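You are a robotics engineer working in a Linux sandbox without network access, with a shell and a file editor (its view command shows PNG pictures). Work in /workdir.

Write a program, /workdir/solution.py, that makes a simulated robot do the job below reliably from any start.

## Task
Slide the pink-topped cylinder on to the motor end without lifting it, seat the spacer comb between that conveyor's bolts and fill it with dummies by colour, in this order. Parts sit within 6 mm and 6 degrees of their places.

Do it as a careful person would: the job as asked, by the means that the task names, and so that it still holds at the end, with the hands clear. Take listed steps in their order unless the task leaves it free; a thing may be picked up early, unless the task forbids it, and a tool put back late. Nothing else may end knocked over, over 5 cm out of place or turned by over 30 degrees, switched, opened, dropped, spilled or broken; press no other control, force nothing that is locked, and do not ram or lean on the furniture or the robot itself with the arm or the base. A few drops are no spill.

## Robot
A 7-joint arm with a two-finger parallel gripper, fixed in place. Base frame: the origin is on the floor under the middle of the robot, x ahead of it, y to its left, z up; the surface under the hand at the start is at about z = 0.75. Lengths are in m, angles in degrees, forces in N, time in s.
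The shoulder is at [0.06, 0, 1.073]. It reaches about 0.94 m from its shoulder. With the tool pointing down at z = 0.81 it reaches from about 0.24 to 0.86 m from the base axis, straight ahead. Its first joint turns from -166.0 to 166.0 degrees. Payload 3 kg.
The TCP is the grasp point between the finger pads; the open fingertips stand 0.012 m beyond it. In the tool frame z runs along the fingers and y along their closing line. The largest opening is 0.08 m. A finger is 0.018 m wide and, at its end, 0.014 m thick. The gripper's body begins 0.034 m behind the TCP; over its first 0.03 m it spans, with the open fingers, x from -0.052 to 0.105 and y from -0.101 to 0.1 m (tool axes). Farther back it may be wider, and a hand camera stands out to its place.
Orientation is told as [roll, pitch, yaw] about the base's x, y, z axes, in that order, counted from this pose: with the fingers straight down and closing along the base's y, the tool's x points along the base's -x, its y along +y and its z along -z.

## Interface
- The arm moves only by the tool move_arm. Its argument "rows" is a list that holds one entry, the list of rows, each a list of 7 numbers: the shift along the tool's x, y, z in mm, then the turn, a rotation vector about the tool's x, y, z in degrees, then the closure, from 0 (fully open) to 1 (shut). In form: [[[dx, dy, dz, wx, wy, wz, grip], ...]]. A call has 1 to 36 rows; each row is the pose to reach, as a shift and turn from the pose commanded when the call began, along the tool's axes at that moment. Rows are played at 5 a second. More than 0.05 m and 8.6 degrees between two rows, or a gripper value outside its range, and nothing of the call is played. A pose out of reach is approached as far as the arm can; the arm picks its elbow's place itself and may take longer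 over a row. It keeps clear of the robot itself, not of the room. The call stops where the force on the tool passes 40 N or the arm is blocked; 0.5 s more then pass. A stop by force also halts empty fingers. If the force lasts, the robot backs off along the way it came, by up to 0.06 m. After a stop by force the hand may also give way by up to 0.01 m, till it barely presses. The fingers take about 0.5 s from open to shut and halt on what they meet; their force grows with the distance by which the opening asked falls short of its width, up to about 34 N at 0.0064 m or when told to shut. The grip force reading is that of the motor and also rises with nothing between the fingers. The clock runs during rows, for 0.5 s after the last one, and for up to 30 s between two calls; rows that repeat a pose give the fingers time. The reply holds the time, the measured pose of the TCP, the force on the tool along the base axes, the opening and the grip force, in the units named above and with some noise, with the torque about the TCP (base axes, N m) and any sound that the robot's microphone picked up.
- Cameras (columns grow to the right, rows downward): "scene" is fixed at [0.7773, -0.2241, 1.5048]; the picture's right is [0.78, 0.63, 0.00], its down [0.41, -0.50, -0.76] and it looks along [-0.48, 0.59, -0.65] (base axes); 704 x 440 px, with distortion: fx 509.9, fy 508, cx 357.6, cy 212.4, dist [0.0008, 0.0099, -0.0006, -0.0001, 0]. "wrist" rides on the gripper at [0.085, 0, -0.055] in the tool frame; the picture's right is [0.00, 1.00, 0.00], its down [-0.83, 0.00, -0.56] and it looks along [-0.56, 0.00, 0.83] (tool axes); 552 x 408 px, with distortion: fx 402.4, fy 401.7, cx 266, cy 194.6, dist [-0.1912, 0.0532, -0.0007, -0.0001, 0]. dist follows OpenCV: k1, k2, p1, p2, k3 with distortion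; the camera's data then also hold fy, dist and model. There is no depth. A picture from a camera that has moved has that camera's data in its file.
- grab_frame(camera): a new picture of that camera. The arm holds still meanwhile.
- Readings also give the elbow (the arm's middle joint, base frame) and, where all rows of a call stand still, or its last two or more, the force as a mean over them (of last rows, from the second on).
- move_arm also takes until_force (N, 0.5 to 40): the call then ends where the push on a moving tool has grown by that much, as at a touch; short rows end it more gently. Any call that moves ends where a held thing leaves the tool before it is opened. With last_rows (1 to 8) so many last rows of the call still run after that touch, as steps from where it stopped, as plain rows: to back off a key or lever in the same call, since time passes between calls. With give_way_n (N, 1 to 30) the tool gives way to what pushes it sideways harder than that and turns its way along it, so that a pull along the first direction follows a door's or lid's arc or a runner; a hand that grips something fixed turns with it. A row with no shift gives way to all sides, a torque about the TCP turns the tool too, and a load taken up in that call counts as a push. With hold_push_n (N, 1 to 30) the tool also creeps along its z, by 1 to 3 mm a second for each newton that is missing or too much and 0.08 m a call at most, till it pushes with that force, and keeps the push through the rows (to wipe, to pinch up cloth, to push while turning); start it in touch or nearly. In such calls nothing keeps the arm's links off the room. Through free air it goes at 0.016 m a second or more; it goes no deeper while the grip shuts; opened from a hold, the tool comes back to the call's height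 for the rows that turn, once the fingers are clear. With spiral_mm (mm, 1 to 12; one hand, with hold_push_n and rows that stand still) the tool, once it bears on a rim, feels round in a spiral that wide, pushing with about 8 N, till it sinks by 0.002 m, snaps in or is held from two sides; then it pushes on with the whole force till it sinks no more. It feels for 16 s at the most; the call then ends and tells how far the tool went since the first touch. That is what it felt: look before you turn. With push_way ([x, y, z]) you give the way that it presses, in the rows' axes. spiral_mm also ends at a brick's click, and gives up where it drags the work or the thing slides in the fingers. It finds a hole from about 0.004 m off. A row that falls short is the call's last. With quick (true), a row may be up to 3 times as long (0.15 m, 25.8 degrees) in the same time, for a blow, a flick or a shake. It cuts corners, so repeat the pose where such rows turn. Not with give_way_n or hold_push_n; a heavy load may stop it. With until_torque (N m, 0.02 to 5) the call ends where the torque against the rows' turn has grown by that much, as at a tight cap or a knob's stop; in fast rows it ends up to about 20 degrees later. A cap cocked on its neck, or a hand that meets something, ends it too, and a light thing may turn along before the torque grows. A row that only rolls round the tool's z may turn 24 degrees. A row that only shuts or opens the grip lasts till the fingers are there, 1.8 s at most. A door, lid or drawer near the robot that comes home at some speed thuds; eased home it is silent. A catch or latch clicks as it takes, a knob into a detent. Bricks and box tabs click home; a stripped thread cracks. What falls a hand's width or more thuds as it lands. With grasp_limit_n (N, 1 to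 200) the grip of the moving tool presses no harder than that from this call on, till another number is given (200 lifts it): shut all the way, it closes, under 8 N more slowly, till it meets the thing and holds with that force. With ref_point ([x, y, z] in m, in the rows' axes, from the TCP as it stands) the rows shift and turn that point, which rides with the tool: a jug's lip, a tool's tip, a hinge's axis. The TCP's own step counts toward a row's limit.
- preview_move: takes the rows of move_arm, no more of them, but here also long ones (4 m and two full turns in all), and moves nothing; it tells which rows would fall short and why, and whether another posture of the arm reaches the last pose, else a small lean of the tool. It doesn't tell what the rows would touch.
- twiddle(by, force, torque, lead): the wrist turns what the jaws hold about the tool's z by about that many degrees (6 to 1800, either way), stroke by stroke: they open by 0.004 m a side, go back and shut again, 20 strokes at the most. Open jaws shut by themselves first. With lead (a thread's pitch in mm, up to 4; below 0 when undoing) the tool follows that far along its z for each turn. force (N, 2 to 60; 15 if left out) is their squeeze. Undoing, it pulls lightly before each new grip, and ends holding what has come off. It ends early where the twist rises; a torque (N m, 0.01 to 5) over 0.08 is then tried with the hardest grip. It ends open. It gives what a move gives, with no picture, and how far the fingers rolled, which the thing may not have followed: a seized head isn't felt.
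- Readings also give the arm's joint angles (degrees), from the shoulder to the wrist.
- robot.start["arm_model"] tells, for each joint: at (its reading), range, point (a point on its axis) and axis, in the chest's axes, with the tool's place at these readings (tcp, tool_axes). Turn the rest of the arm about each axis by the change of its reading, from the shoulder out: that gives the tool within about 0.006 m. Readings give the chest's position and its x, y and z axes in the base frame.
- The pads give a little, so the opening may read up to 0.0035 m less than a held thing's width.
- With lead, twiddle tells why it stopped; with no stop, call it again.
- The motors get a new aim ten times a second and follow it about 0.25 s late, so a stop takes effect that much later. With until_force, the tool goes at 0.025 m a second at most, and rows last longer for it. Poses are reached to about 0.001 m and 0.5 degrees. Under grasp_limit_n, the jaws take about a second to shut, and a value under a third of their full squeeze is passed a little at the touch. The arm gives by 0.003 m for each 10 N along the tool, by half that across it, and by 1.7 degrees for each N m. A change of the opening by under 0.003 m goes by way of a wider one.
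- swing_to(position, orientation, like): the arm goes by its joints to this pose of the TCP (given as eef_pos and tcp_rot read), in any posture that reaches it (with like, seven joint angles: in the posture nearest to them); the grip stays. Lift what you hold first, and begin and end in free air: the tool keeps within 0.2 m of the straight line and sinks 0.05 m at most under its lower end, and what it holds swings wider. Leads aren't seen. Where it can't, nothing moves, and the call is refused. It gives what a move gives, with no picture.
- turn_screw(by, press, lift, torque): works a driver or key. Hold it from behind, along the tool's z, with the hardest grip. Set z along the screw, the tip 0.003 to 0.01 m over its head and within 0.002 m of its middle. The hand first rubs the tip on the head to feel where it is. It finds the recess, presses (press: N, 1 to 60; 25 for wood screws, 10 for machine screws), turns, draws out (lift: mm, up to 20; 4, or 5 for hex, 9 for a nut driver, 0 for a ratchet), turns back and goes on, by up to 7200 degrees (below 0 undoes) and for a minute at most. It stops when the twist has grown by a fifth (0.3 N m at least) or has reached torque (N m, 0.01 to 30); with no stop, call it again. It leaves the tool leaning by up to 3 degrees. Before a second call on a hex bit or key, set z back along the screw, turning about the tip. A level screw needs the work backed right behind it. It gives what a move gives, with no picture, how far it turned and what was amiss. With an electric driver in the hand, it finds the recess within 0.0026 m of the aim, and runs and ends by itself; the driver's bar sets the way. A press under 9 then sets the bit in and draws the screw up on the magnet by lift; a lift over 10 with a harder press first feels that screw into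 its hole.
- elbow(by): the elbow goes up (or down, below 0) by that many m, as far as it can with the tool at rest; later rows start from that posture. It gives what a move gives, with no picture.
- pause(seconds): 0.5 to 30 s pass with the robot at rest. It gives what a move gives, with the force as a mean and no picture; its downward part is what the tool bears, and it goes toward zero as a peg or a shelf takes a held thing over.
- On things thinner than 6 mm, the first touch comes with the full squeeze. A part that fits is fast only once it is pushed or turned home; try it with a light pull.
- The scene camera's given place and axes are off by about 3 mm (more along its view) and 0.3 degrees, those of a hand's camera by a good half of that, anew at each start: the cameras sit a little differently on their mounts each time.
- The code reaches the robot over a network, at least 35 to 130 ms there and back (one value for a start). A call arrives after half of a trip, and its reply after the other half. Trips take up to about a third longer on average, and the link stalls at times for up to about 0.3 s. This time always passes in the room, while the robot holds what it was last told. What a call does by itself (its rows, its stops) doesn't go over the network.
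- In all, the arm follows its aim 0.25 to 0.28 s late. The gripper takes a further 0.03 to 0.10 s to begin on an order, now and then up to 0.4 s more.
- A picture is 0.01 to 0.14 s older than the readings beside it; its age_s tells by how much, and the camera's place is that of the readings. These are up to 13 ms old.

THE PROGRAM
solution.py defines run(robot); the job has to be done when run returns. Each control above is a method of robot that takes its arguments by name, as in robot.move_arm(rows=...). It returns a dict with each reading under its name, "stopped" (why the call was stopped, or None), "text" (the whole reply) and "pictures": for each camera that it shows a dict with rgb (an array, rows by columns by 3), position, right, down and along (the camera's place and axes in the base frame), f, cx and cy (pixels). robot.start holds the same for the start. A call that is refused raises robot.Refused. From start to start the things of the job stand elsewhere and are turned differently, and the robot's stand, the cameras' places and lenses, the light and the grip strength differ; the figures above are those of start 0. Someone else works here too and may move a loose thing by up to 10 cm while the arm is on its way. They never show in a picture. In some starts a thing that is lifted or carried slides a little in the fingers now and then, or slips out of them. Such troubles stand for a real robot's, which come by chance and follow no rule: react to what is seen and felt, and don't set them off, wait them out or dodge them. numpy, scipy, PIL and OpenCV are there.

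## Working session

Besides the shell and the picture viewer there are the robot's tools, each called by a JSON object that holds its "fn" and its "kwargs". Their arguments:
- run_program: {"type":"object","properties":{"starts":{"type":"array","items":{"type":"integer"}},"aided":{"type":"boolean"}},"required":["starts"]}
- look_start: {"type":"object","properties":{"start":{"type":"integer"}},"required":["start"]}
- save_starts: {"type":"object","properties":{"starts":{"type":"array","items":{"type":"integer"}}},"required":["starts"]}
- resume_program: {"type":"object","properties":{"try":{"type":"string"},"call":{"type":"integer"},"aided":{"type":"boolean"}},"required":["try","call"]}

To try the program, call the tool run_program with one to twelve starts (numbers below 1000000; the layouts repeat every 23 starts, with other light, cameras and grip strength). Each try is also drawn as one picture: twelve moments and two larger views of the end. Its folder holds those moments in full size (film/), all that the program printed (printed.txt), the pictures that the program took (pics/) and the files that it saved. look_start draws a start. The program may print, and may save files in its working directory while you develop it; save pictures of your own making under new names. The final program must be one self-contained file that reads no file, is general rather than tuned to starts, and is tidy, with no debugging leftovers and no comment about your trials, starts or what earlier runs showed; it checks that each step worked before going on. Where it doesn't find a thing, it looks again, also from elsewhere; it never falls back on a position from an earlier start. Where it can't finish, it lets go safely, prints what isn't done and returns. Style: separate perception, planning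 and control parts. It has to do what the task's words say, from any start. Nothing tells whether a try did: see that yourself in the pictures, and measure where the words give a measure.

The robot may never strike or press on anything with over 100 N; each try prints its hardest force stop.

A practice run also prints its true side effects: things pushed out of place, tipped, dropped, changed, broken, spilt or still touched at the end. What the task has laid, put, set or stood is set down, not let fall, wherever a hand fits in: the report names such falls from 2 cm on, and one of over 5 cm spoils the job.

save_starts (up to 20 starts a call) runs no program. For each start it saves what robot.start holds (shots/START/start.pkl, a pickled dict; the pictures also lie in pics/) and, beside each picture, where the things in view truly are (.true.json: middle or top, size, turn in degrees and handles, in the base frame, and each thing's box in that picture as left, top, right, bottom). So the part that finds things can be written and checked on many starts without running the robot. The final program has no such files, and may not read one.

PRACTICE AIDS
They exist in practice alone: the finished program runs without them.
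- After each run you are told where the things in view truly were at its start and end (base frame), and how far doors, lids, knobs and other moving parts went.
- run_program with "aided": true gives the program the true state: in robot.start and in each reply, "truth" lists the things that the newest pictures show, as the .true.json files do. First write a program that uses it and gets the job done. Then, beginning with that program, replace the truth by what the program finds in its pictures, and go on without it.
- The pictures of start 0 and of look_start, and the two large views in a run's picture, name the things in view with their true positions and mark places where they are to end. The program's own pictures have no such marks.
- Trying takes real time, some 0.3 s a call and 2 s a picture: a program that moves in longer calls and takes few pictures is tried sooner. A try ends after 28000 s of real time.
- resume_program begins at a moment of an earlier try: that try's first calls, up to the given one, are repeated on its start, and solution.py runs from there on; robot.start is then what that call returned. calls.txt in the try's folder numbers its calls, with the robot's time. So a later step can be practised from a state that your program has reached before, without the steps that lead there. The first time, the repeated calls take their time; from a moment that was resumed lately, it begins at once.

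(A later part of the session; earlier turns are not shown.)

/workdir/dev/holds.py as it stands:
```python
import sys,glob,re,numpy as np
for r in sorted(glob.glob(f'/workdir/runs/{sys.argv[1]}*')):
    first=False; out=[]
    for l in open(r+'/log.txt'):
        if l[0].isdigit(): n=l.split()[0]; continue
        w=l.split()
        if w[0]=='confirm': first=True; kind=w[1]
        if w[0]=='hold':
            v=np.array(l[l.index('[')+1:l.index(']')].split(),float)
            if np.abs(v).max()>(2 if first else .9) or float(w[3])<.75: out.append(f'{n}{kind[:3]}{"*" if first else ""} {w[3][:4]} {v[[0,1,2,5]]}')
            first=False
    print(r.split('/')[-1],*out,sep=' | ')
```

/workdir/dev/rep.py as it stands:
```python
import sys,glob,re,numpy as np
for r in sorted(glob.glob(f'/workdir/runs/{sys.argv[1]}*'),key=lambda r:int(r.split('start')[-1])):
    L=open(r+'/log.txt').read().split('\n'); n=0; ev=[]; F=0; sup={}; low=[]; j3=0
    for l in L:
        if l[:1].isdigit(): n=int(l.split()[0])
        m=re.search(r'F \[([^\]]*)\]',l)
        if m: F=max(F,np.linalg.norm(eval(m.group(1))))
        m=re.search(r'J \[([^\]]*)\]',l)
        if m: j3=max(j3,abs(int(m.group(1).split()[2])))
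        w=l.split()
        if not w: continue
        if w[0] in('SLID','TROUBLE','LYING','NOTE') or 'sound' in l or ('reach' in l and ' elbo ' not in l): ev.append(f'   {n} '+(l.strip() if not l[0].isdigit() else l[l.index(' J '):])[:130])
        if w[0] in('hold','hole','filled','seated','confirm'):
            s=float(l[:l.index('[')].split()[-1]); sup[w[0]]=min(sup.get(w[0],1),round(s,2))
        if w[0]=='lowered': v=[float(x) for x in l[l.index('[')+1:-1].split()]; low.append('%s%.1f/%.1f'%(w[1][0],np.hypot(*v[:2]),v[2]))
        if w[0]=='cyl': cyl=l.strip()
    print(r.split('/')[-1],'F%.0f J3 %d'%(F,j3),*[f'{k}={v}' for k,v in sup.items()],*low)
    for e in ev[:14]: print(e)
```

```bash
cd /workdir/dev; python3 rep.py 016; python3 holds.py 016
```

```text
016_start8 F4 J3 73 confirm=0.56 hold=0.8 seated=0.68 filled=0.07 hole=0.89 c0.6/0.3 r0.4/0.1 p0.3/-0.4 p0.4/-0.0 r0.6/-0.4
   86 TROUBLE the red dummy is no longer where it was seen
016_start10 F4 J3 33 confirm=0.04 hold=0.68 seated=0.05 hole=0.89 filled=0.9 c0.7/-0.1 r1.1/-0.1 p0.3/0.3 p0.9/0.5 r0.9/0.2
   54 TROUBLE the comb is no longer where it was seen
   166 SLID 0.6833 59 0.8305 [ 1.    1.4  -0.58 -4.15  0.36 -0.  ]
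016_start13 F4 J3 38 confirm=0.04 hold=0.8 seated=0.68 hole=0.89 filled=0.05 c0.1/0.4 r0.3/0.3 p0.3/0.6 p0.5/0.4 r0.4/0.3
   141 TROUBLE the purple dummy is no longer where it was seen
016_start16 F3 J3 56 confirm=0.02 hold=0.81 seated=1 filled=0.05 hole=1 c0.6/0.3 r0.3/-0.3
   81 TROUBLE the red dummy is no longer where it was seen
   98 TROUBLE stopped in row 8: the held thing left the tool; the commanded pose is now the measured one
   145 TROUBLE stopped in row 10: the held thing left the tool; the commanded pose is now the measured one
   162 TROUBLE the purple dummy is no longer where it was seen
   179 TROUBLE the purple dummy is no longer where it was seen
   195 TROUBLE the purple dummy is no longer where it was seen
   212 TROUBLE the purple dummy is no longer where it was seen
   228 TROUBLE the purple dummy is no longer where it was seen
016_start18 F5 J3 36 confirm=0.03 hold=0.75 seated=0.68 filled=0.08 hole=0.9 c0.5/0.2 r0.8/0.3 p0.5/0.1 p0.4/0.2 r0.4/0.1
   81 TROUBLE the red dummy is no longer where it was seen
016_start22 F4 J3 37 confirm=0.0 hold=0.77 seated=0.68 filled=0.07 hole=0.89 c0.5/-0.6 r1.1/-0.1 p0.6/-0.2 p0.5/-0.1 r0.5/-0.4
   87 TROUBLE the red dummy is no longer where it was seen
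016_start10 | 105red 1.0 [ 1.53 -0.25 -0.04  0.  ] | 166pur 0.68 [ 0.72 -0.59  0.02 -0.  ]
016_start13 | 92red 0.98 [ 1.59  1.17  0.11 -0.  ]
016_start16 | 35cyl* 1.0 [-2.53  0.04 -0.18  0.  ] | 97red* 1.0 [-2.11 -0.06 -0.03  0.  ]
016_start18 | 127pur 0.74 [ 0.39  0.29  0.05 -0.  ]
016_start22 | 104red* 1.0 [ 2.21 -0.85  0.11  0.  ] | 191red 1.0 [-0.17 -1.08 -0.04  0.  ]
016_start8 | 198red 0.95 [-0.44 -1.05 -0.08  0.  ]
```

```bash
cd /workdir/dev; ls; wc -l p*.py; cat p0_head.py p1_perc.py
```

```text
005_start7_h.npy
ba.py
base.py
cal008.pkl
cam.py
holds.py
mk.sh
mont.py
p0_head.py
p1_perc.py
p2_plan.py
p3_ctrl.py
p4_job.py
rep.py
sol.py
summ.py
t1.py
t10.py
t11.py
t2.py
t3.py
t4.py
t5.py
t6.py
t7.py
t8.py
t9.py
util.py
v1_015.py
x_dev.py
x_probe.py
x_survey.py
  129 p0_head.py
  392 p1_perc.py
  112 p2_plan.py
   96 p3_ctrl.py
  307 p4_job.py
 1036 total
"""Slide the pink-topped cylinder to the motor end, seat the spacer comb, fill it by colour.

Parts are found by their colours and measured by fitting their outlines to the hand
camera's pictures. Poses are 4 x 4 matrices in the base frame; lengths are in metres and
angles in degrees unless a name says otherwise.
"""
from collections import namedtuple
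from contextlib import suppress
from functools import partial

import cv2
import numpy as np
from scipy.spatial.transform import Rotation

MM = 0.001

# ======================================================================================
# The parts and the robot
# ======================================================================================

TABLE_Z = 0.75                  # nominal; the conveyor's measured height refines it

# Conveyor frame: midway between the inner bolts, level with the rails' tops, x toward the
# motor end, y away from the red plate.
RAIL_HEIGHT = 95 * MM
BELT_DEPTH = 16 * MM
BOLT_TIPS_Y = 52 * MM
MOTOR_END = np.array([206.7, 2.0]) * MM         # in front of the motor end's sensor
LANE_Y = 1 * MM                                 # midway between the purple guides

# Comb frame: middle of the top face, x along the row of holes.
COMB_LENGTH, COMB_WIDTH, COMB_HEIGHT = 292 * MM, 81 * MM, 20 * MM
COMB_SEATED = 6.4 * MM                          # top face above the rails
FIN_HEIGHT, FIN_WIDTH, FIN_THICKNESS = 23 * MM, 38 * MM, 8 * MM
RING_INNER, RING_OUTER = 22.75 * MM, 29.8 * MM
HOLES = ((-105 * MM, "red"), (-37 * MM, "purple"), (37 * MM, "purple"), (105 * MM, "red"))

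# Dummy and cylinder frames: middle of the body, z along its axis.
RADIUS, HALF_HEIGHT = 19.55 * MM, 35 * MM
CHAMFER = 1.5 * MM
CYLINDER_RADIUS, WHITE_TOP, CAP_TOP = 20.1 * MM, 3 * MM, 39 * MM

TOOL_DOWN = np.diag([-1.0, 1.0, -1.0, 1.0])
SHOULDER = np.array([0.06, 0.0, 1.073])
WRIST_LENGTH = 0.207                            # from the TCP back to the wrist
NEAR_REACH, EASY_REACH = 0.34, 0.78             # from the shoulder to the wrist
FULL_OPENING = 80 * MM
FINGERTIP = 12 * MM                             # beyond the TCP


# ======================================================================================
# Geometry
# ======================================================================================

def pose_at(position, yaw=0.0, pitch=0.0, roll=0.0):
    pose = np.eye(4)
    pose[:3, :3] = Rotation.from_euler("xyz", [roll, pitch, yaw], degrees=True).as_matrix()
    pose[:3, 3] = position
    return pose


def tool_at(position, yaw, pitch=0.0, roll=0.0):
    return pose_at(position, yaw, pitch, roll) @ TOOL_DOWN


def nudge(step):
    """The pose made of a shift (step[:3]) and a rotation vector in radians (step[3:])."""
    pose = pose_at(step[:3])
    pose[:3, :3] = Rotation.from_rotvec(step[3:]).as_matrix()
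    return pose


def step_between(start, end):
    """The step in start's axes for which start @ nudge(step) is end."""
    change = np.linalg.inv(start) @ end
    return np.r_[change[:3, 3], Rotation.from_matrix(change[:3, :3]).as_rotvec()]


def raised(pose, height):
    return pose_at([0, 0, height]) @ pose


def at_height(pose, z):
    return raised(pose, z - pose[2, 3])


def to_base(pose, points):
    return np.asarray(points, float) @ pose[:3, :3].T + pose[:3, 3]


def to_local(pose, points):
    return (np.asarray(points, float) - pose[:3, 3]) @ pose[:3, :3]


def unit(vectors):
    return vectors / (np.linalg.norm(vectors, axis=-1, keepdims=True) + 1e-12)


def bearing(vector):
    return np.degrees(np.arctan2(vector[1], vector[0]))


def wrapped(angle, middle=0.0, period=360.0):
    return (angle - middle + period / 2) % period - period / 2 + middle


def tilt(pose):
    return np.degrees(np.arccos(min(1.0, abs(pose[2, 2]))))


def gap(pose, other):
    """Level distance between two poses."""
    return np.linalg.norm(pose[:2, 3] - other[:2, 3])


def spokes(count):
    angles = np.arange(count) * 2 * np.pi / count
    return np.c_[np.cos(angles), np.sin(angles), np.zeros(count)]


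def drum(radius, half_height, count=12):
    """Points on both rims of a cylinder about z."""
    return np.vstack([spokes(count) * radius + [0, 0, z] for z in (-half_height, half_height)])


def lattice(xs, ys, zs):
    return np.stack(np.meshgrid(xs, ys, zs, indexing="ij"), -1).reshape(-1, 3).astype(float)


# ======================================================================================
# Perception: pictures
# ======================================================================================

# Two sets of weights on red, green and blue: the lesser sum makes the colour stand out.
CONTRAST = {"red": (1, -1, 0) * 2, "purple": (2.4, -2.4, 0, 0, -1.2, 1.2),
            "green": (0, 1, -1) * 2, "white": (0.2, 0.2, 0.2) * 2}


def ramp(values, low, high):
    return np.clip((values - low) / (high - low), 0.0, 1.0)


def colour_maps(rgb):
    """For each colour name, how well each pixel matches it, from 0 to 1."""
    red, green, blue = np.moveaxis(rgb, -1, 0)
    peak = rgb.max(-1)
    warm, cool = (red - green) / (peak + 10), (blue - green) / (peak + 10)
    light = peak / np.percentile(peak, 85)
    grey = 1 - ramp(np.hypot(warm, cool), 0.2, 0.3)
    return {"red": ramp(warm - np.abs(cool), 0.12, 0.3),
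            "pink": ramp(warm - np.abs(cool), 0.06, 0.15) * (1 - ramp(warm, 0.5, 0.6)),
            "purple": ramp(cool, 0.15, 0.3) * ramp(warm, -0.03, 0.04) * (cool > warm),
            "green": ramp(-cool, 0.1, 0.2) * (warm < 0.02),
            "white": ramp(light, 0.45, 0.6) * grey,
            "black": 1 - ramp(light, 0.3, 0.5)}


class View:
    """A picture with its camera. `mount` corrects the camera's reported pose."""

    def __init__(self, picture, mount=np.eye(4)):
        self.rgb = cv2.GaussianBlur(np.asarray(picture["rgb"], np.float32), (0, 0), 0.7)
        self.colours = colour_maps(self.rgb)
        self.matrix = np.array([[picture["f"], 0, picture["cx"]],
                                [0, picture.get("fy", picture["f"]), picture["cy"]], [0, 0, 1]])
        self.distortion = np.array(picture.get("dist", np.zeros(5)), float)
        axes = np.array([picture["right"], picture["down"], picture["along"]], float).T
        self.reported = pose_at(picture["position"])
        self.reported[:3, :3] = Rotation.from_matrix(axes).as_matrix()
        self.mount = mount
        self.clear = np.zeros(self.rgb.shape[:2], np.float32)
        self.clear[3:-3, 3:-3] = 1

    @property
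    def camera(self):
        return self.reported @ self.mount

    def project(self, points):
        local = to_local(self.camera, points)
        depth = np.maximum(local[..., 2], 1e-3)
        x, y = local[..., 0] / depth, local[..., 1] / depth
        k1, k2, p1, p2, k3 = self.distortion
        r2 = np.minimum(x * x + y * y, 1.5)
        scale = 1 + r2 * (k1 + r2 * (k2 + r2 * k3))
        bent = np.stack([x * scale + 2 * p1 * x * y + p2 * (r2 + 2 * x * x),
                         y * scale + p1 * (r2 + 2 * y * y) + 2 * p2 * x * y], -1)
        return np.clip(bent * np.diag(self.matrix)[:2] + self.matrix[:2, 2], -9999, 9999)

    def on_level(self, pixel, z):
        """Where a pixel's ray meets the level z."""
        flat = cv2.undistortPoints(np.array([[pixel]], float), self.matrix, self.distortion)
        ray, eye = self.camera[:3, :3] @ np.r_[flat.ravel(), 1], self.camera[:3, 3]
        return eye + ray * (z - eye[2]) / min(ray[2], -1e-3)

    @staticmethod
    def sample(image, pixels):
        where = np.ascontiguousarray(pixels, np.float32).reshape(len(pixels), -1, 2)
        values = cv2.remap(image, where, None, cv2.INTER_LINEAR)
        return values.reshape(pixels.shape[:-1] + image.shape[2:])

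    def match(self, colour, points):
        """How well the picture shows the colour at each point; 0 where it is not in view."""
        return self.sample(self.colours[colour] * self.clear, self.project(points))

    def shows(self, points):
        return self.sample(self.clear, self.project(points)) > 0.99

    def hide(self, corners):
        """Leave out what lies behind the convex body with these corners."""
        hull = cv2.convexHull(np.round(self.project(corners)).astype(np.int32))
        cv2.fillConvexPoly(self.clear, hull, 0)

    def hide_fingers(self, tool, opening):
        finger = np.vstack([lattice([-10, 10], [-1, 16], [13]),
                            lattice([-12, 12], [-1, 30], [-34])]) * MM + [0, opening / 2, 0]
        for side in (-1, 1):
            self.hide(to_base(tool, finger * [1, side, 1]))


# ======================================================================================
# Perception: outlines
#
# An outline function takes the camera's place in the part's frame. It returns one row
# for each point of an edge: the point, the edge's direction, the direction into the
# coloured side, and that colour's contrast weights.
# ======================================================================================

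def edge_rows(points, along, inward, colour):
    return np.hstack([np.broadcast_to(column, (len(points), np.shape(column)[-1]))
                      for column in (points, along, inward, CONTRAST[colour])])


def line_edge(start, end, inward, colour):
    start, end = np.array(start, float), np.array(end, float)
    points = np.linspace(start, end, max(2, int(np.linalg.norm(end - start) / (2 * MM))))
    return edge_rows(points, unit(end - start), inward, colour)


def arc_edge(middle, radius, outward, inward, colour):
    return edge_rows(middle + outward * radius, np.cross([0, 0, 1], outward), inward, colour)


# Edges of the conveyor's end plates, in mm: colour, y of both faces, (x, z) of both ends,
# and the (x, z) direction into the colour.
PLATE_TOPS = (
    ("green", (-35.3, -30.2), (141, 0.7), (242, 0.7), (0, -1)),
    ("green", (30.2, 35.3), (141, 0.7), (242, 0.7), (0, -1)),
    ("red", (-35.3, -30.2), (-138, 0.7), (-238, 0.7), (0, -1)),
    ("green", (30.2, 35.3), (-138, 0.7), (-238, 0.7), (0, -1)))
PLATE_FRONTS = (
    ("green", (-36.3, -36.3), (182.5, -27), (182.5, -3), (1, 0)),
    ("green", (-36.3, -36.3), (168.7, -78), (168.7, -62), (1, 0)),
    ("green", (-36.3, -36.3), (130, -29), (180, -29), (0, -1)),
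    ("green", (-35.3, -30.2), (127, -58), (127, -36), (1, 0)),
    ("green", (-35.3, -30.2), (252.7, -75), (252.7, -35), (-1, 0)),
    ("red", (-36.3, -36.3), (-183.6, -27), (-183.6, -3), (-1, 0)),
    ("red", (-36.3, -36.3), (-166.4, -78), (-166.4, -62), (-1, 0)),
    ("red", (-36.3, -36.3), (-127, -29), (-181, -29), (0, -1)),
    ("red", (-35.3, -30.2), (-124.8, -58), (-124.8, -36), (-1, 0)),
    ("red", (-35.3, -30.2), (-249.1, -75), (-249.1, -58), (1, 0)))


def conveyor_outline(eye):
    eye = eye / MM
    rows = []
    for colour, faces, start, end, inward in PLATE_TOPS + (PLATE_FRONTS if eye[1] < -90 else ()):
        near, far = sorted(faces, key=lambda y: abs(y - eye[1]))
        y = near if np.dot(eye[::2] - start, inward) > 0 else far
        rows.append(line_edge(np.insert(np.array(start, float), 1, y) * MM,
                              np.insert(np.array(end, float), 1, y) * MM,
                              [inward[0], np.sign(np.mean(faces) - y), inward[1]], colour))
    return np.vstack(rows)


def comb_outline(eye):
    out = spokes(60)
    rows = np.vstack([arc_edge([x, 0, 0], radius, out, out * side, colour) for x, colour in HOLES
                      for radius, side in ((RING_INNER, 1), (RING_OUTER, -1))])
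    sight = rows[:, None, :3] + unit(eye - rows[:, :3])[:, None] * np.arange(0, 60, 4)[:, None] * MM
    fin = np.array([FIN_THICKNESS / 2, FIN_WIDTH / 2, FIN_HEIGHT]) + 0.7 * MM
    return rows[~(np.abs(sight) < fin).all(-1).any(-1)]


def flank_edges(eye, radius, low, high, colour):
    """The two straight edges that a cylinder about z shows."""
    spread = np.degrees(np.arccos(min(1.0, radius / max(np.hypot(*eye[:2]), 1e-6))))
    sides = [pose_at([0, 0, 0], bearing(eye) + turn)[:3, 0] for turn in (-spread, spread)]
    return [line_edge(out * radius + [0, 0, low], out * radius + [0, 0, high], -out, colour)
            for out in sides if spread > 0]


def dummy_outline(colour, sunk=0.0):
    """The outline function of a dummy whose lower end is hidden to the depth `sunk`."""
    def outline(eye):
        wall = HALF_HEIGHT - CHAMFER
        rows = flank_edges(eye, RADIUS, sunk - wall, wall, colour)
        wall_seen = spokes(64) @ eye > RADIUS
        for end in (1,) if sunk else (-1, 1):
            out = spokes(64)[wall_seen != (end * eye[2] > HALF_HEIGHT)]
            chamfer_seen = out @ eye - RADIUS + end * eye[2] - wall > 0
            cut = CHAMFER * (chamfer_seen == (out @ eye > RADIUS))[:, None]
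            rows.append(arc_edge((wall + cut) * [0, 0, end], RADIUS - cut, out,
                                 -out - [0, 0, end], colour))
        return np.vstack(rows)
    return outline


def cylinder_outline(eye):
    """The white lower half of the pink-topped cylinder."""
    out = spokes(64)[spokes(64) @ eye > CYLINDER_RADIUS]
    return np.vstack(flank_edges(eye, CYLINDER_RADIUS, 8 * MM - HALF_HEIGHT, 0, "white")
                     + [arc_edge([0, 0, WHITE_TOP], CYLINDER_RADIUS, out, [0, 0, -1], "white")])


# ======================================================================================
# Perception: fitting outlines to pictures
# ======================================================================================

# leeway: how far the pose may be off along (mm) and about (degrees) its own three axes.
Guess = namedtuple("Guess", "outline pose leeway views")
# seen: the number of outline points in view; support: the share of them that lie on an edge.
Fit = namedtuple("Fit", "pose seen support")

LEEWAY_UNITS = np.r_[[MM] * 3, [np.radians(1)] * 3]
ON_LEVEL = (20, 20, 0.02, 0.01, 0.01, 10)
FIXED = (1e-4,) * 6
MOUNT_LEEWAY = (2, 2, 2, 0.3, 0.3, 0.3)


def edge_offsets(view, outline, pose, reach):
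    """Look for an edge within `reach` pixels across each outline point that is in view.

    Returns the points in the base frame, each edge's offset in pixels (NaN if there is
    none), and the pixels by which each point moves toward its edge per metre of shift.
    """
    rows = outline(to_local(pose, view.camera[:3, 3]))
    if len(rows):
        rows = rows[view.shows(to_base(pose, rows[:, :3]))]
    if not len(rows):
        return np.zeros((0, 3)), np.zeros(0), np.zeros((0, 3))
    points = to_base(pose, rows[:, :3])
    pixels = view.project(points)
    slopes = (view.project(points[:, None] + np.eye(3) * 1e-4) - pixels[:, None]) / 1e-4
    along, inward = (np.einsum("nk,nkp->np", rows[:, k:k + 3] @ pose[:3, :3].T, slopes)
                     for k in (3, 6))
    along = unit(along)
    normal = along[:, ::-1] * [1, -1]
    normal *= np.where((normal * inward).sum(1) < 0, -1, 1)[:, None]

    steps = np.arange(-reach - 1.5, reach + 1.6, 0.5)
    probes = pixels[:, None] + steps[:, None] * normal[:, None]
    rgb = sum(view.sample(view.rgb, probes + side * along[:, None]) for side in (-1, 0, 1)) / 3
    level = np.einsum("nsc,nkc->nsk", rgb, rows[:, 9:].reshape(-1, 2, 3)).min(-1)
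    clear = view.sample(view.clear, probes) > 0.5
    rise = (level[:, 4:] - level[:, :-4]) * (clear[:, 4:] & clear[:, :-4])
    steps = steps[3:-3]
    before, middle, after = rise[:, :-2], rise[:, 1:-1], rise[:, 2:]
    peaks = middle * ((middle >= before) & (middle > after) & (middle > 5))
    best = np.arange(len(rows)), np.argmax(peaks * np.exp(-0.5 * (steps / reach) ** 2), 1)
    bend = np.maximum(2 * middle[best] - before[best] - after[best], 1e-6)
    offsets = steps[best[1]] + 0.25 * (after[best] - before[best]) / bend
    offsets[peaks[best] <= 0] = np.nan
    return points, offsets, np.einsum("nkp,np->nk", slopes, normal)


def pose_slopes(pose, points, slopes):
    """Turn slopes per shift of the points into slopes per step of a pose that carries them."""
    local = slopes @ pose[:3, :3]
    return np.c_[local, np.cross(to_local(pose, points), local)]


def fit_together(guesses, reach, mount_leeway=FIXED):
    """Fit several parts at once; with mount_leeway, also the mount that their views share."""
    views = {view for guess in guesses for view in guess.views}
    starts = [guess.pose for guess in guesses] + [guesses[0].views[0].mount]
    leeways = [guess.leeway for guess in guesses] + [mount_leeway]
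    stiffness = (np.array(leeways) * LEEWAY_UNITS).ravel() ** -2.0
    poses = list(starts)
    for span in np.maximum(2, np.round(reach * np.array([1, 1, 0.6, 0.3, 0, 0]))):
        slopes, offsets = [], []
        for k, guess in enumerate(guesses):
            for view in guess.views:
                points, offset, slope = edge_offsets(view, guess.outline, poses[k], span)
                block = np.zeros((len(points), len(stiffness)))
                block[:, 6 * k:6 * k + 6] = pose_slopes(poses[k], points, slope)
                block[:, -6:] = -pose_slopes(view.camera, points, slope)
                slopes.append(block[np.isfinite(offset)])
                offsets.append(offset[np.isfinite(offset)])
        slopes, offsets = np.vstack(slopes), np.concatenate(offsets)
        drift = np.concatenate([step_between(*pair) for pair in zip(starts, poses)])
        step = np.zeros(len(stiffness))
        for scale in span * np.array([1, 0.5, 0.3, 0.2, 0.2]):
            weighted = slopes.T / (1 + ((offsets - slopes @ step) / scale) ** 2) ** 2
            step = np.linalg.solve(weighted @ slopes + np.diag(stiffness),
                                   weighted @ offsets - stiffness * drift)
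        poses = [pose @ nudge(part) for pose, part in zip(poses, step.reshape(-1, 6))]
        if mount_leeway != FIXED:
            for view in views:
                view.mount = poses[-1]
    return [judge(guess.outline, pose, guess.views) for guess, pose in zip(guesses, poses)]


def judge(outline, pose, views):
    hits = np.concatenate([np.abs(offsets) < 0.8 + 0.3 * MM * np.linalg.norm(slopes, axis=1)
                           for view in views
                           for _, offsets, slopes in [edge_offsets(view, outline, pose, 3)]])
    return Fit(pose, len(hits), hits.sum() / max(len(hits), 1))


def fit(outline, pose, leeway, views, reach=8):
    return fit_together([Guess(outline, pose, leeway, views)], reach)[0]


def best_pose(fits, seen, support):
    """The pose of the best fit that is in view and supported well enough, or None."""
    good = [f for f in fits if f.seen >= seen and f.support >= support]
    return max(good, key=lambda f: f.seen * f.support ** 2).pose if good else None


# ======================================================================================
# Perception: finding the parts
# ======================================================================================

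def patches(view, colour, z):
    """Middles of the largest patches of a colour, taken to lie at the level z."""
    mask = (view.colours[colour] * view.clear > 0.5).astype(np.uint8)
    _, _, stats, middles = cv2.connectedComponentsWithStats(cv2.erode(mask, np.ones((3, 3))))
    areas = stats[1:, cv2.CC_STAT_AREA]
    return [view.on_level(middles[k + 1], z) for k in np.argsort(-areas)[:10] if areas[k] > 60]


def find_conveyors(views):
    """Poses of conveyors that show a green motor plate and a red idler plate, best first."""
    greens, reds = ([p for view in views for p in patches(view, colour, TABLE_Z + 0.065)]
                    for colour in ("green", "red"))
    fits = []
    for green in greens:
        for red in reds:
            if abs(np.linalg.norm(green - red) - 0.4) < 0.035:
                pose = pose_at((green + red) / 2, bearing(green - red)) @ pose_at([0, 0.035, 0.03])
                fits.append(fit(conveyor_outline, pose, (30, 30, 5, 0.01, 0.01, 10), views, 14))
    fits.sort(key=lambda f: -f.support)
    return [f.pose for f in fits if f.seen >= 200 and f.support >= 0.5]


def level_grid(middle, span, z, pitch):
    ticks = np.arange(-span, span, pitch)
    return lattice(middle[0] + ticks, middle[1] + ticks, [z]).reshape(len(ticks), len(ticks), 3)


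def find_rings(view, colour, z):
    pitch = 3 * MM
    grid = level_grid([0.3, 0.0], 0.85, z, pitch)
    radii = np.hypot(*np.mgrid[-12:13, -12:13]) * pitch
    ring = (radii > RING_INNER) & (radii < RING_OUTER)
    hole = radii < RING_INNER - 5 * MM
    score = cv2.filter2D(view.match(colour, grid), -1, ring / ring.sum() - hole / hole.sum())
    tops = (score > 0.25) & (score >= cv2.dilate(score, np.ones((13, 13))))
    return grid[tops][np.argsort(-score[tops])[:5]]


def find_comb(view, z):
    """Pose of the empty comb with its top face near the level z, or None."""
    reds, purples = find_rings(view, "red", z), find_rings(view, "purple", z)
    pitch = HOLES[1][0] - HOLES[0][0]
    guesses = [pose_at(purple + (other - purple) * share, bearing(other - purple))
               for k, purple in enumerate(purples)
               for others, share in ((reds, -0.5), (purples[:k], 0.5)) for other in others
               if abs(np.linalg.norm(other - purple) - pitch) < 8 * MM]
    return best_pose([fit(comb_outline, pose, (20, 20, 3, 1, 1, 10), [view], 12)
                      for pose in guesses], 200, 0.55)


def find_dummies(view, colour, floor, lying=False):
    """Poses of the dummies of a colour that stand, or lie, on the level `floor`."""
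    grid = level_grid(view.camera[:2, 3], 0.7, floor + (RADIUS if lying else HALF_HEIGHT), 4 * MM)
    inside = cv2.erode(view.match(colour, grid), np.ones((5, 5))) > 0.4
    middles = grid[inside][:20000]
    if not len(middles):
        return []
    turns = [pose_at([0, 0, 0], yaw, 90) for yaw in range(0, 180, 15)] if lying else [np.eye(4)]
    body = np.vstack([drum(RADIUS - 2 * MM, HALF_HEIGHT - 2 * MM), drum(12 * MM, 20 * MM, 4)])

    def filling(points):
        shown = view.shows(points).sum(-1)
        return view.match(colour, points).sum(-1) / np.maximum(shown, 0.75 * len(body))

    scores = np.array([filling(middles[:, None] + to_base(turn, body)) for turn in turns])
    leeway = (0.5, 20, 20, 15, 0.01, 0.01) if lying else ON_LEVEL
    found = []
    for _ in range(14):
        turn, k = np.unravel_index(scores.argmax(), scores.shape)
        if scores[turn, k] < 0.7:
            break
        result = fit(dummy_outline(colour), pose_at(middles[k]) @ turns[turn], leeway, [view])
        good = (result.seen >= 70 and result.support >= 0.7
                and filling(to_base(result.pose, body)) >= 0.7)
        if good and all(gap(result.pose, other) > RADIUS for other in found):
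            found.append(result.pose)
        scores[:, np.linalg.norm(middles - middles[k], axis=1) < (30 if good else 12) * MM] = 0
    return found


def find_cylinder(view, conveyor):
    """Pose of the pink-topped cylinder on the conveyor's belt, or None."""
    middles = to_base(conveyor, lattice(np.arange(-250, 250, 2) * MM, np.arange(-8, 9, 2) * MM,
                                        [HALF_HEIGHT - BELT_DEPTH]))
    toward = unit((view.camera[:3, 3] - middles) * [1, 1, 0])
    wall = np.stack([toward @ pose_at([0, 0, 0], turn)[:3, :3] for turn in range(-60, 61, 20)], 1)
    marks = (("pink", spokes(8) * 6 * MM + [0, 0, CAP_TOP]),
             ("black", spokes(12) * 17 * MM + [0, 0, CAP_TOP - 1 * MM]),
             ("black", wall * RADIUS + [0, 0, 8 * MM]),
             ("white", wall * RADIUS - [0, 0, 5 * MM]))
    scores = np.prod([view.match(colour, middles[:, None] + points).mean(1)
                      for colour, points in marks], 0)
    if scores.max() < 0.15:
        return None
    pose = pose_at(middles[scores.argmax()], bearing(conveyor[:2, 0]))
    return best_pose([fit(cylinder_outline, pose, (5, 5, 0.1, 0.01, 0.01, 0.01), [view])], 25, 0.5)
```

```bash
cd /workdir/dev; cat p2_plan.py p3_ctrl.py
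```

```text
# ======================================================================================
# Planning
# ======================================================================================

ROW_TIME = 0.2
TRAVEL_Z = TABLE_Z + 0.225      # of the TCP: a held dummy passes over all other parts
INSERT_TURN = 60                # of the closing line from the belt: fingers beside the row
RETRY_SHIFTS = np.array([(0, 0), (0, 0), (0.5, 0.6), (-0.5, -0.6), (0, 0), (-1, 1.2), (1, -1.2)]) * MM

# The fingers close along a part's x. width: between the pads; grip: the TCP's height in the
# part's frame; play: the leeway that it has in the fingers; entry: how deep its place is.
Part = namedtuple("Part", "name outline width grip play entry")

CYLINDER = Part("cylinder", cylinder_outline, 2 * RADIUS, 14 * MM, (1, 3, 1, 3, 1, 0.01), 0)
COMB = Part("comb", comb_outline, FIN_THICKNESS, 15 * MM, (1, 5, 5, 8, 2, 2), 15 * MM)
DUMMIES = {colour: Part(f"{colour} dummy", dummy_outline(colour), 2 * RADIUS, 16 * MM,
                        (1, 5, 8, 8, 1, 0.01), BELT_DEPTH + COMB_SEATED)
           for colour in ("red", "purple")}


def wrist_yaw(yaw, position):
    """The same yaw, counted so that it lies within the wrist's range at that position."""
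    return wrapped(yaw, bearing(position) + 45)


def eased_path(start, end, speed):
    """Tool poses, one for each row, that keep the wrist off the end of its range."""
    def coordinates(pose):
        roll, pitch, yaw = Rotation.from_matrix((pose @ TOOL_DOWN)[:3, :3]).as_euler("xyz", True)
        return np.r_[pose[:3, 3], wrist_yaw(yaw, pose[:3, 3]), pitch, roll]

    first = coordinates(start)
    change = coordinates(end) - first
    count = int(np.ceil(1.5 * max(np.linalg.norm(change[:3]) / (speed * ROW_TIME),
                                  np.abs(change[3:]).sum() / 8, 0.1)))
    shares = np.arange(1, count + 1) / count
    rows = first + (shares ** 2 * (3 - 2 * shares))[:, None] * change
    return [tool_at(row[:3], *row[3:]) for row in rows]


def reach(tool):
    """Distance from the shoulder to the wrist at this tool pose."""
    return np.linalg.norm(to_base(tool, [0, 0, -WRIST_LENGTH]) - SHOULDER)


def swivel(tool, elbow):
    """The angle by which the elbow has swung aside from its highest place."""
    axis = unit(to_base(tool, [0, 0, -WRIST_LENGTH]) - SHOULDER)
    side = unit(np.cross([0, 0, 1], axis))
    return abs(bearing(np.array([np.cross(axis, side), side]) @ (elbow - SHOULDER)))


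def viewpoint(camera, point, yaw, distance, pitch=0.0):
    """A tool pose within reach from which the hand camera looks at the point."""
    tool = tool_at([0, 0, 0], yaw, pitch)
    tool[:3, 3] = point - to_base(tool @ camera, [0, 0, distance])
    tool[2, 3] = max(tool[2, 3], TRAVEL_Z)
    while reach(tool) < NEAR_REACH or np.linalg.norm(tool[:2, 3]) < NEAR_REACH:
        tool[:2, 3] *= 1.01
    while reach(tool) > EASY_REACH:
        tool[:2, 3] *= 0.99
    return tool


def grip_pose(part, pose, destination):
    """The tool pose that grips a part, leaning about the closing line if the reach asks it."""
    def grip(pitch):
        return tool_at([0, 0, part.grip], 90, pitch)

    def longest_reach(pitch):
        return max(EASY_REACH, *(reach(at_height(place @ grip(pitch), TRAVEL_Z))
                                 for place in (pose, destination)))

    return pose @ grip(min(sorted(range(-20, 21, 2), key=abs), key=longest_reach))


def clearance(tool, others, conveyor):
    """How far the open hand keeps from the other dummies and from the conveyor."""
    fingers = to_base(tool, lattice([-10, 10], [-60, -45, -30, 30, 45, 60], [0]) * MM)
    body = to_base(tool, np.vstack([lattice([-52, 35], [-101, 101], [-34]),
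                                    lattice([105], [-30, 30], [-34])]) * MM)
    return min([-to_local(conveyor, body)[:, 1].max() - BOLT_TIPS_Y]
               + [np.hypot(*(fingers - other[:3, 3]).T[:2]).min() - RADIUS for other in others])


def turned_for_grip(part, dummy, others, conveyor):
    """The dummy's pose, turned about its axis to where the hand grips it best."""
    def merit(pose):
        tool = grip_pose(part, pose, pose)
        room = min(clearance(tool, others, conveyor), 30 * MM)
        strain = max(0.0, reach(at_height(tool, TRAVEL_Z)) - EASY_REACH)
        detour = abs(wrapped(bearing(pose[:2, 0]) - bearing(conveyor[:2, 0]) - INSERT_TURN))
        return (room - strain) / MM - tilt(tool) - 0.02 * detour

    return max((pose_at(dummy[:3, 3], bearing(dummy[:2, 3]) + turn)
                for turn in range(-170, 81, 10)), key=merit)


def slide_places(conveyor, cylinder):
    """Poses of the cylinder on its way: into the middle of the lane, then along it."""
    x, _, z = to_local(conveyor, cylinder[:3, 3])
    first = x + np.clip(MOTOR_END[0] - x, -25 * MM, 25 * MM)
    legs = int(np.ceil(abs(MOTOR_END[0] - first) / 0.14))
    stops = [[along, LANE_Y, z] for along in np.linspace(first, MOTOR_END[0], legs, False)]
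    return [conveyor @ pose_at(stop) for stop in stops + [[*MOTOR_END, z]]]


def dummy_place(comb, x):
    """The pose of a dummy that stands on the belt in the seated comb's hole at x."""
    return comb @ pose_at([x, 0, HALF_HEIGHT - BELT_DEPTH - COMB_SEATED], INSERT_TURN)


# ======================================================================================
# Control: the arm
# ======================================================================================

class Trouble(Exception):
    """A step did not go as planned."""


class Arm:
    """Moves to poses in the base frame. `aim` follows the pose that was commanded last."""

    def __init__(self, robot):
        self.robot = robot
        self.readings = robot.start
        self.closure = float(np.clip(1 - self.opening / FULL_OPENING, 0, 1))
        self.aim = self.pose
        self.mount = np.eye(4)
        self.camera = np.linalg.inv(self.pose) @ self.look().reported

    @property
    def pose(self):
        roll, pitch, yaw = self.readings["tcp_rot"]
        return tool_at(self.readings["eef_pos"], yaw, pitch, roll)

    @property
    def opening(self):
        return self.readings["grip_width"]

    def look(self):
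        view = View(self.robot.grab_frame(camera="wrist")["pictures"]["wrist"], self.mount)
        view.hide_fingers(self.pose, self.opening)
        return view

    def scene(self):
        return View(self.robot.grab_frame(camera="scene")["pictures"]["scene"])

    def play(self, poses, **options):
        """Run through the poses in one call. Returns why it stopped early, or None."""
        steps = [step_between(self.aim, pose) / LEEWAY_UNITS for pose in poses]
        rows = [[*map(float, step), self.closure] for step in steps]
        self.readings = self.robot.move_arm(rows=[rows], **options)
        # Small errors are mostly the arm's scatter; large ones mean that the aim fell short.
        error = step_between(poses[-1], self.pose)
        large = np.abs(error / LEEWAY_UNITS) > [2, 2, 2, 1, 1, 1]
        self.aim = poses[-1] @ nudge(error * np.where(large, 1.0, 0.25))
        return self.readings["stopped"]

    def move(self, target, speed, **options):
        """Go straight to the target, easing in and out. Returns why it stopped, or None."""
        poses = eased_path(self.aim, target, speed) + [target]
        for first in range(0, len(poses), 36):
            stopped = self.play(poses[first:first + 36], **options)
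            if stopped:
                return stopped
        return None

    def go(self, target, speed=0.2, **options):
        """A move that nothing should stop."""
        stopped = self.move(target, speed, **options)
        if stopped:
            raise Trouble(stopped)

    def rise(self):
        if self.aim[2, 3] < TRAVEL_Z - 5 * MM:
            self.go(at_height(self.aim, TRAVEL_Z), 0.12)

    def lift_elbow(self):
        """Turns of the tool swing the elbow aside, and in the end a joint into its stop."""
        gain = np.inf
        while gain > 2 * MM and swivel(self.pose, self.readings["elbow"]) > 15:
            height = self.readings["elbow"][2]
            self.readings = self.robot.elbow(by=0.2)
            gain = self.readings["elbow"][2] - height

    def travel(self, target):
        """Go up, across above all parts, and down to the target."""
        self.rise()
        self.go(at_height(target, max(TRAVEL_Z, target[2, 3])))
        self.lift_elbow()
        if target[2, 3] < TRAVEL_Z:
            self.go(target)

    def settle(self, target, tolerance):
        """Move through free air, then work the level error down toward the tolerance."""
        for _ in range(6):
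            self.go(target, 0.06)
            if gap(self.pose, target) < tolerance:
                return
        if gap(self.pose, target) > 3 * MM:
            raise Trouble("the arm does not reach the pose")

    def open_to(self, opening):
        self.closure = float(np.clip(1 - opening / FULL_OPENING, 0, 1))
        self.play([self.aim] * 3)
```

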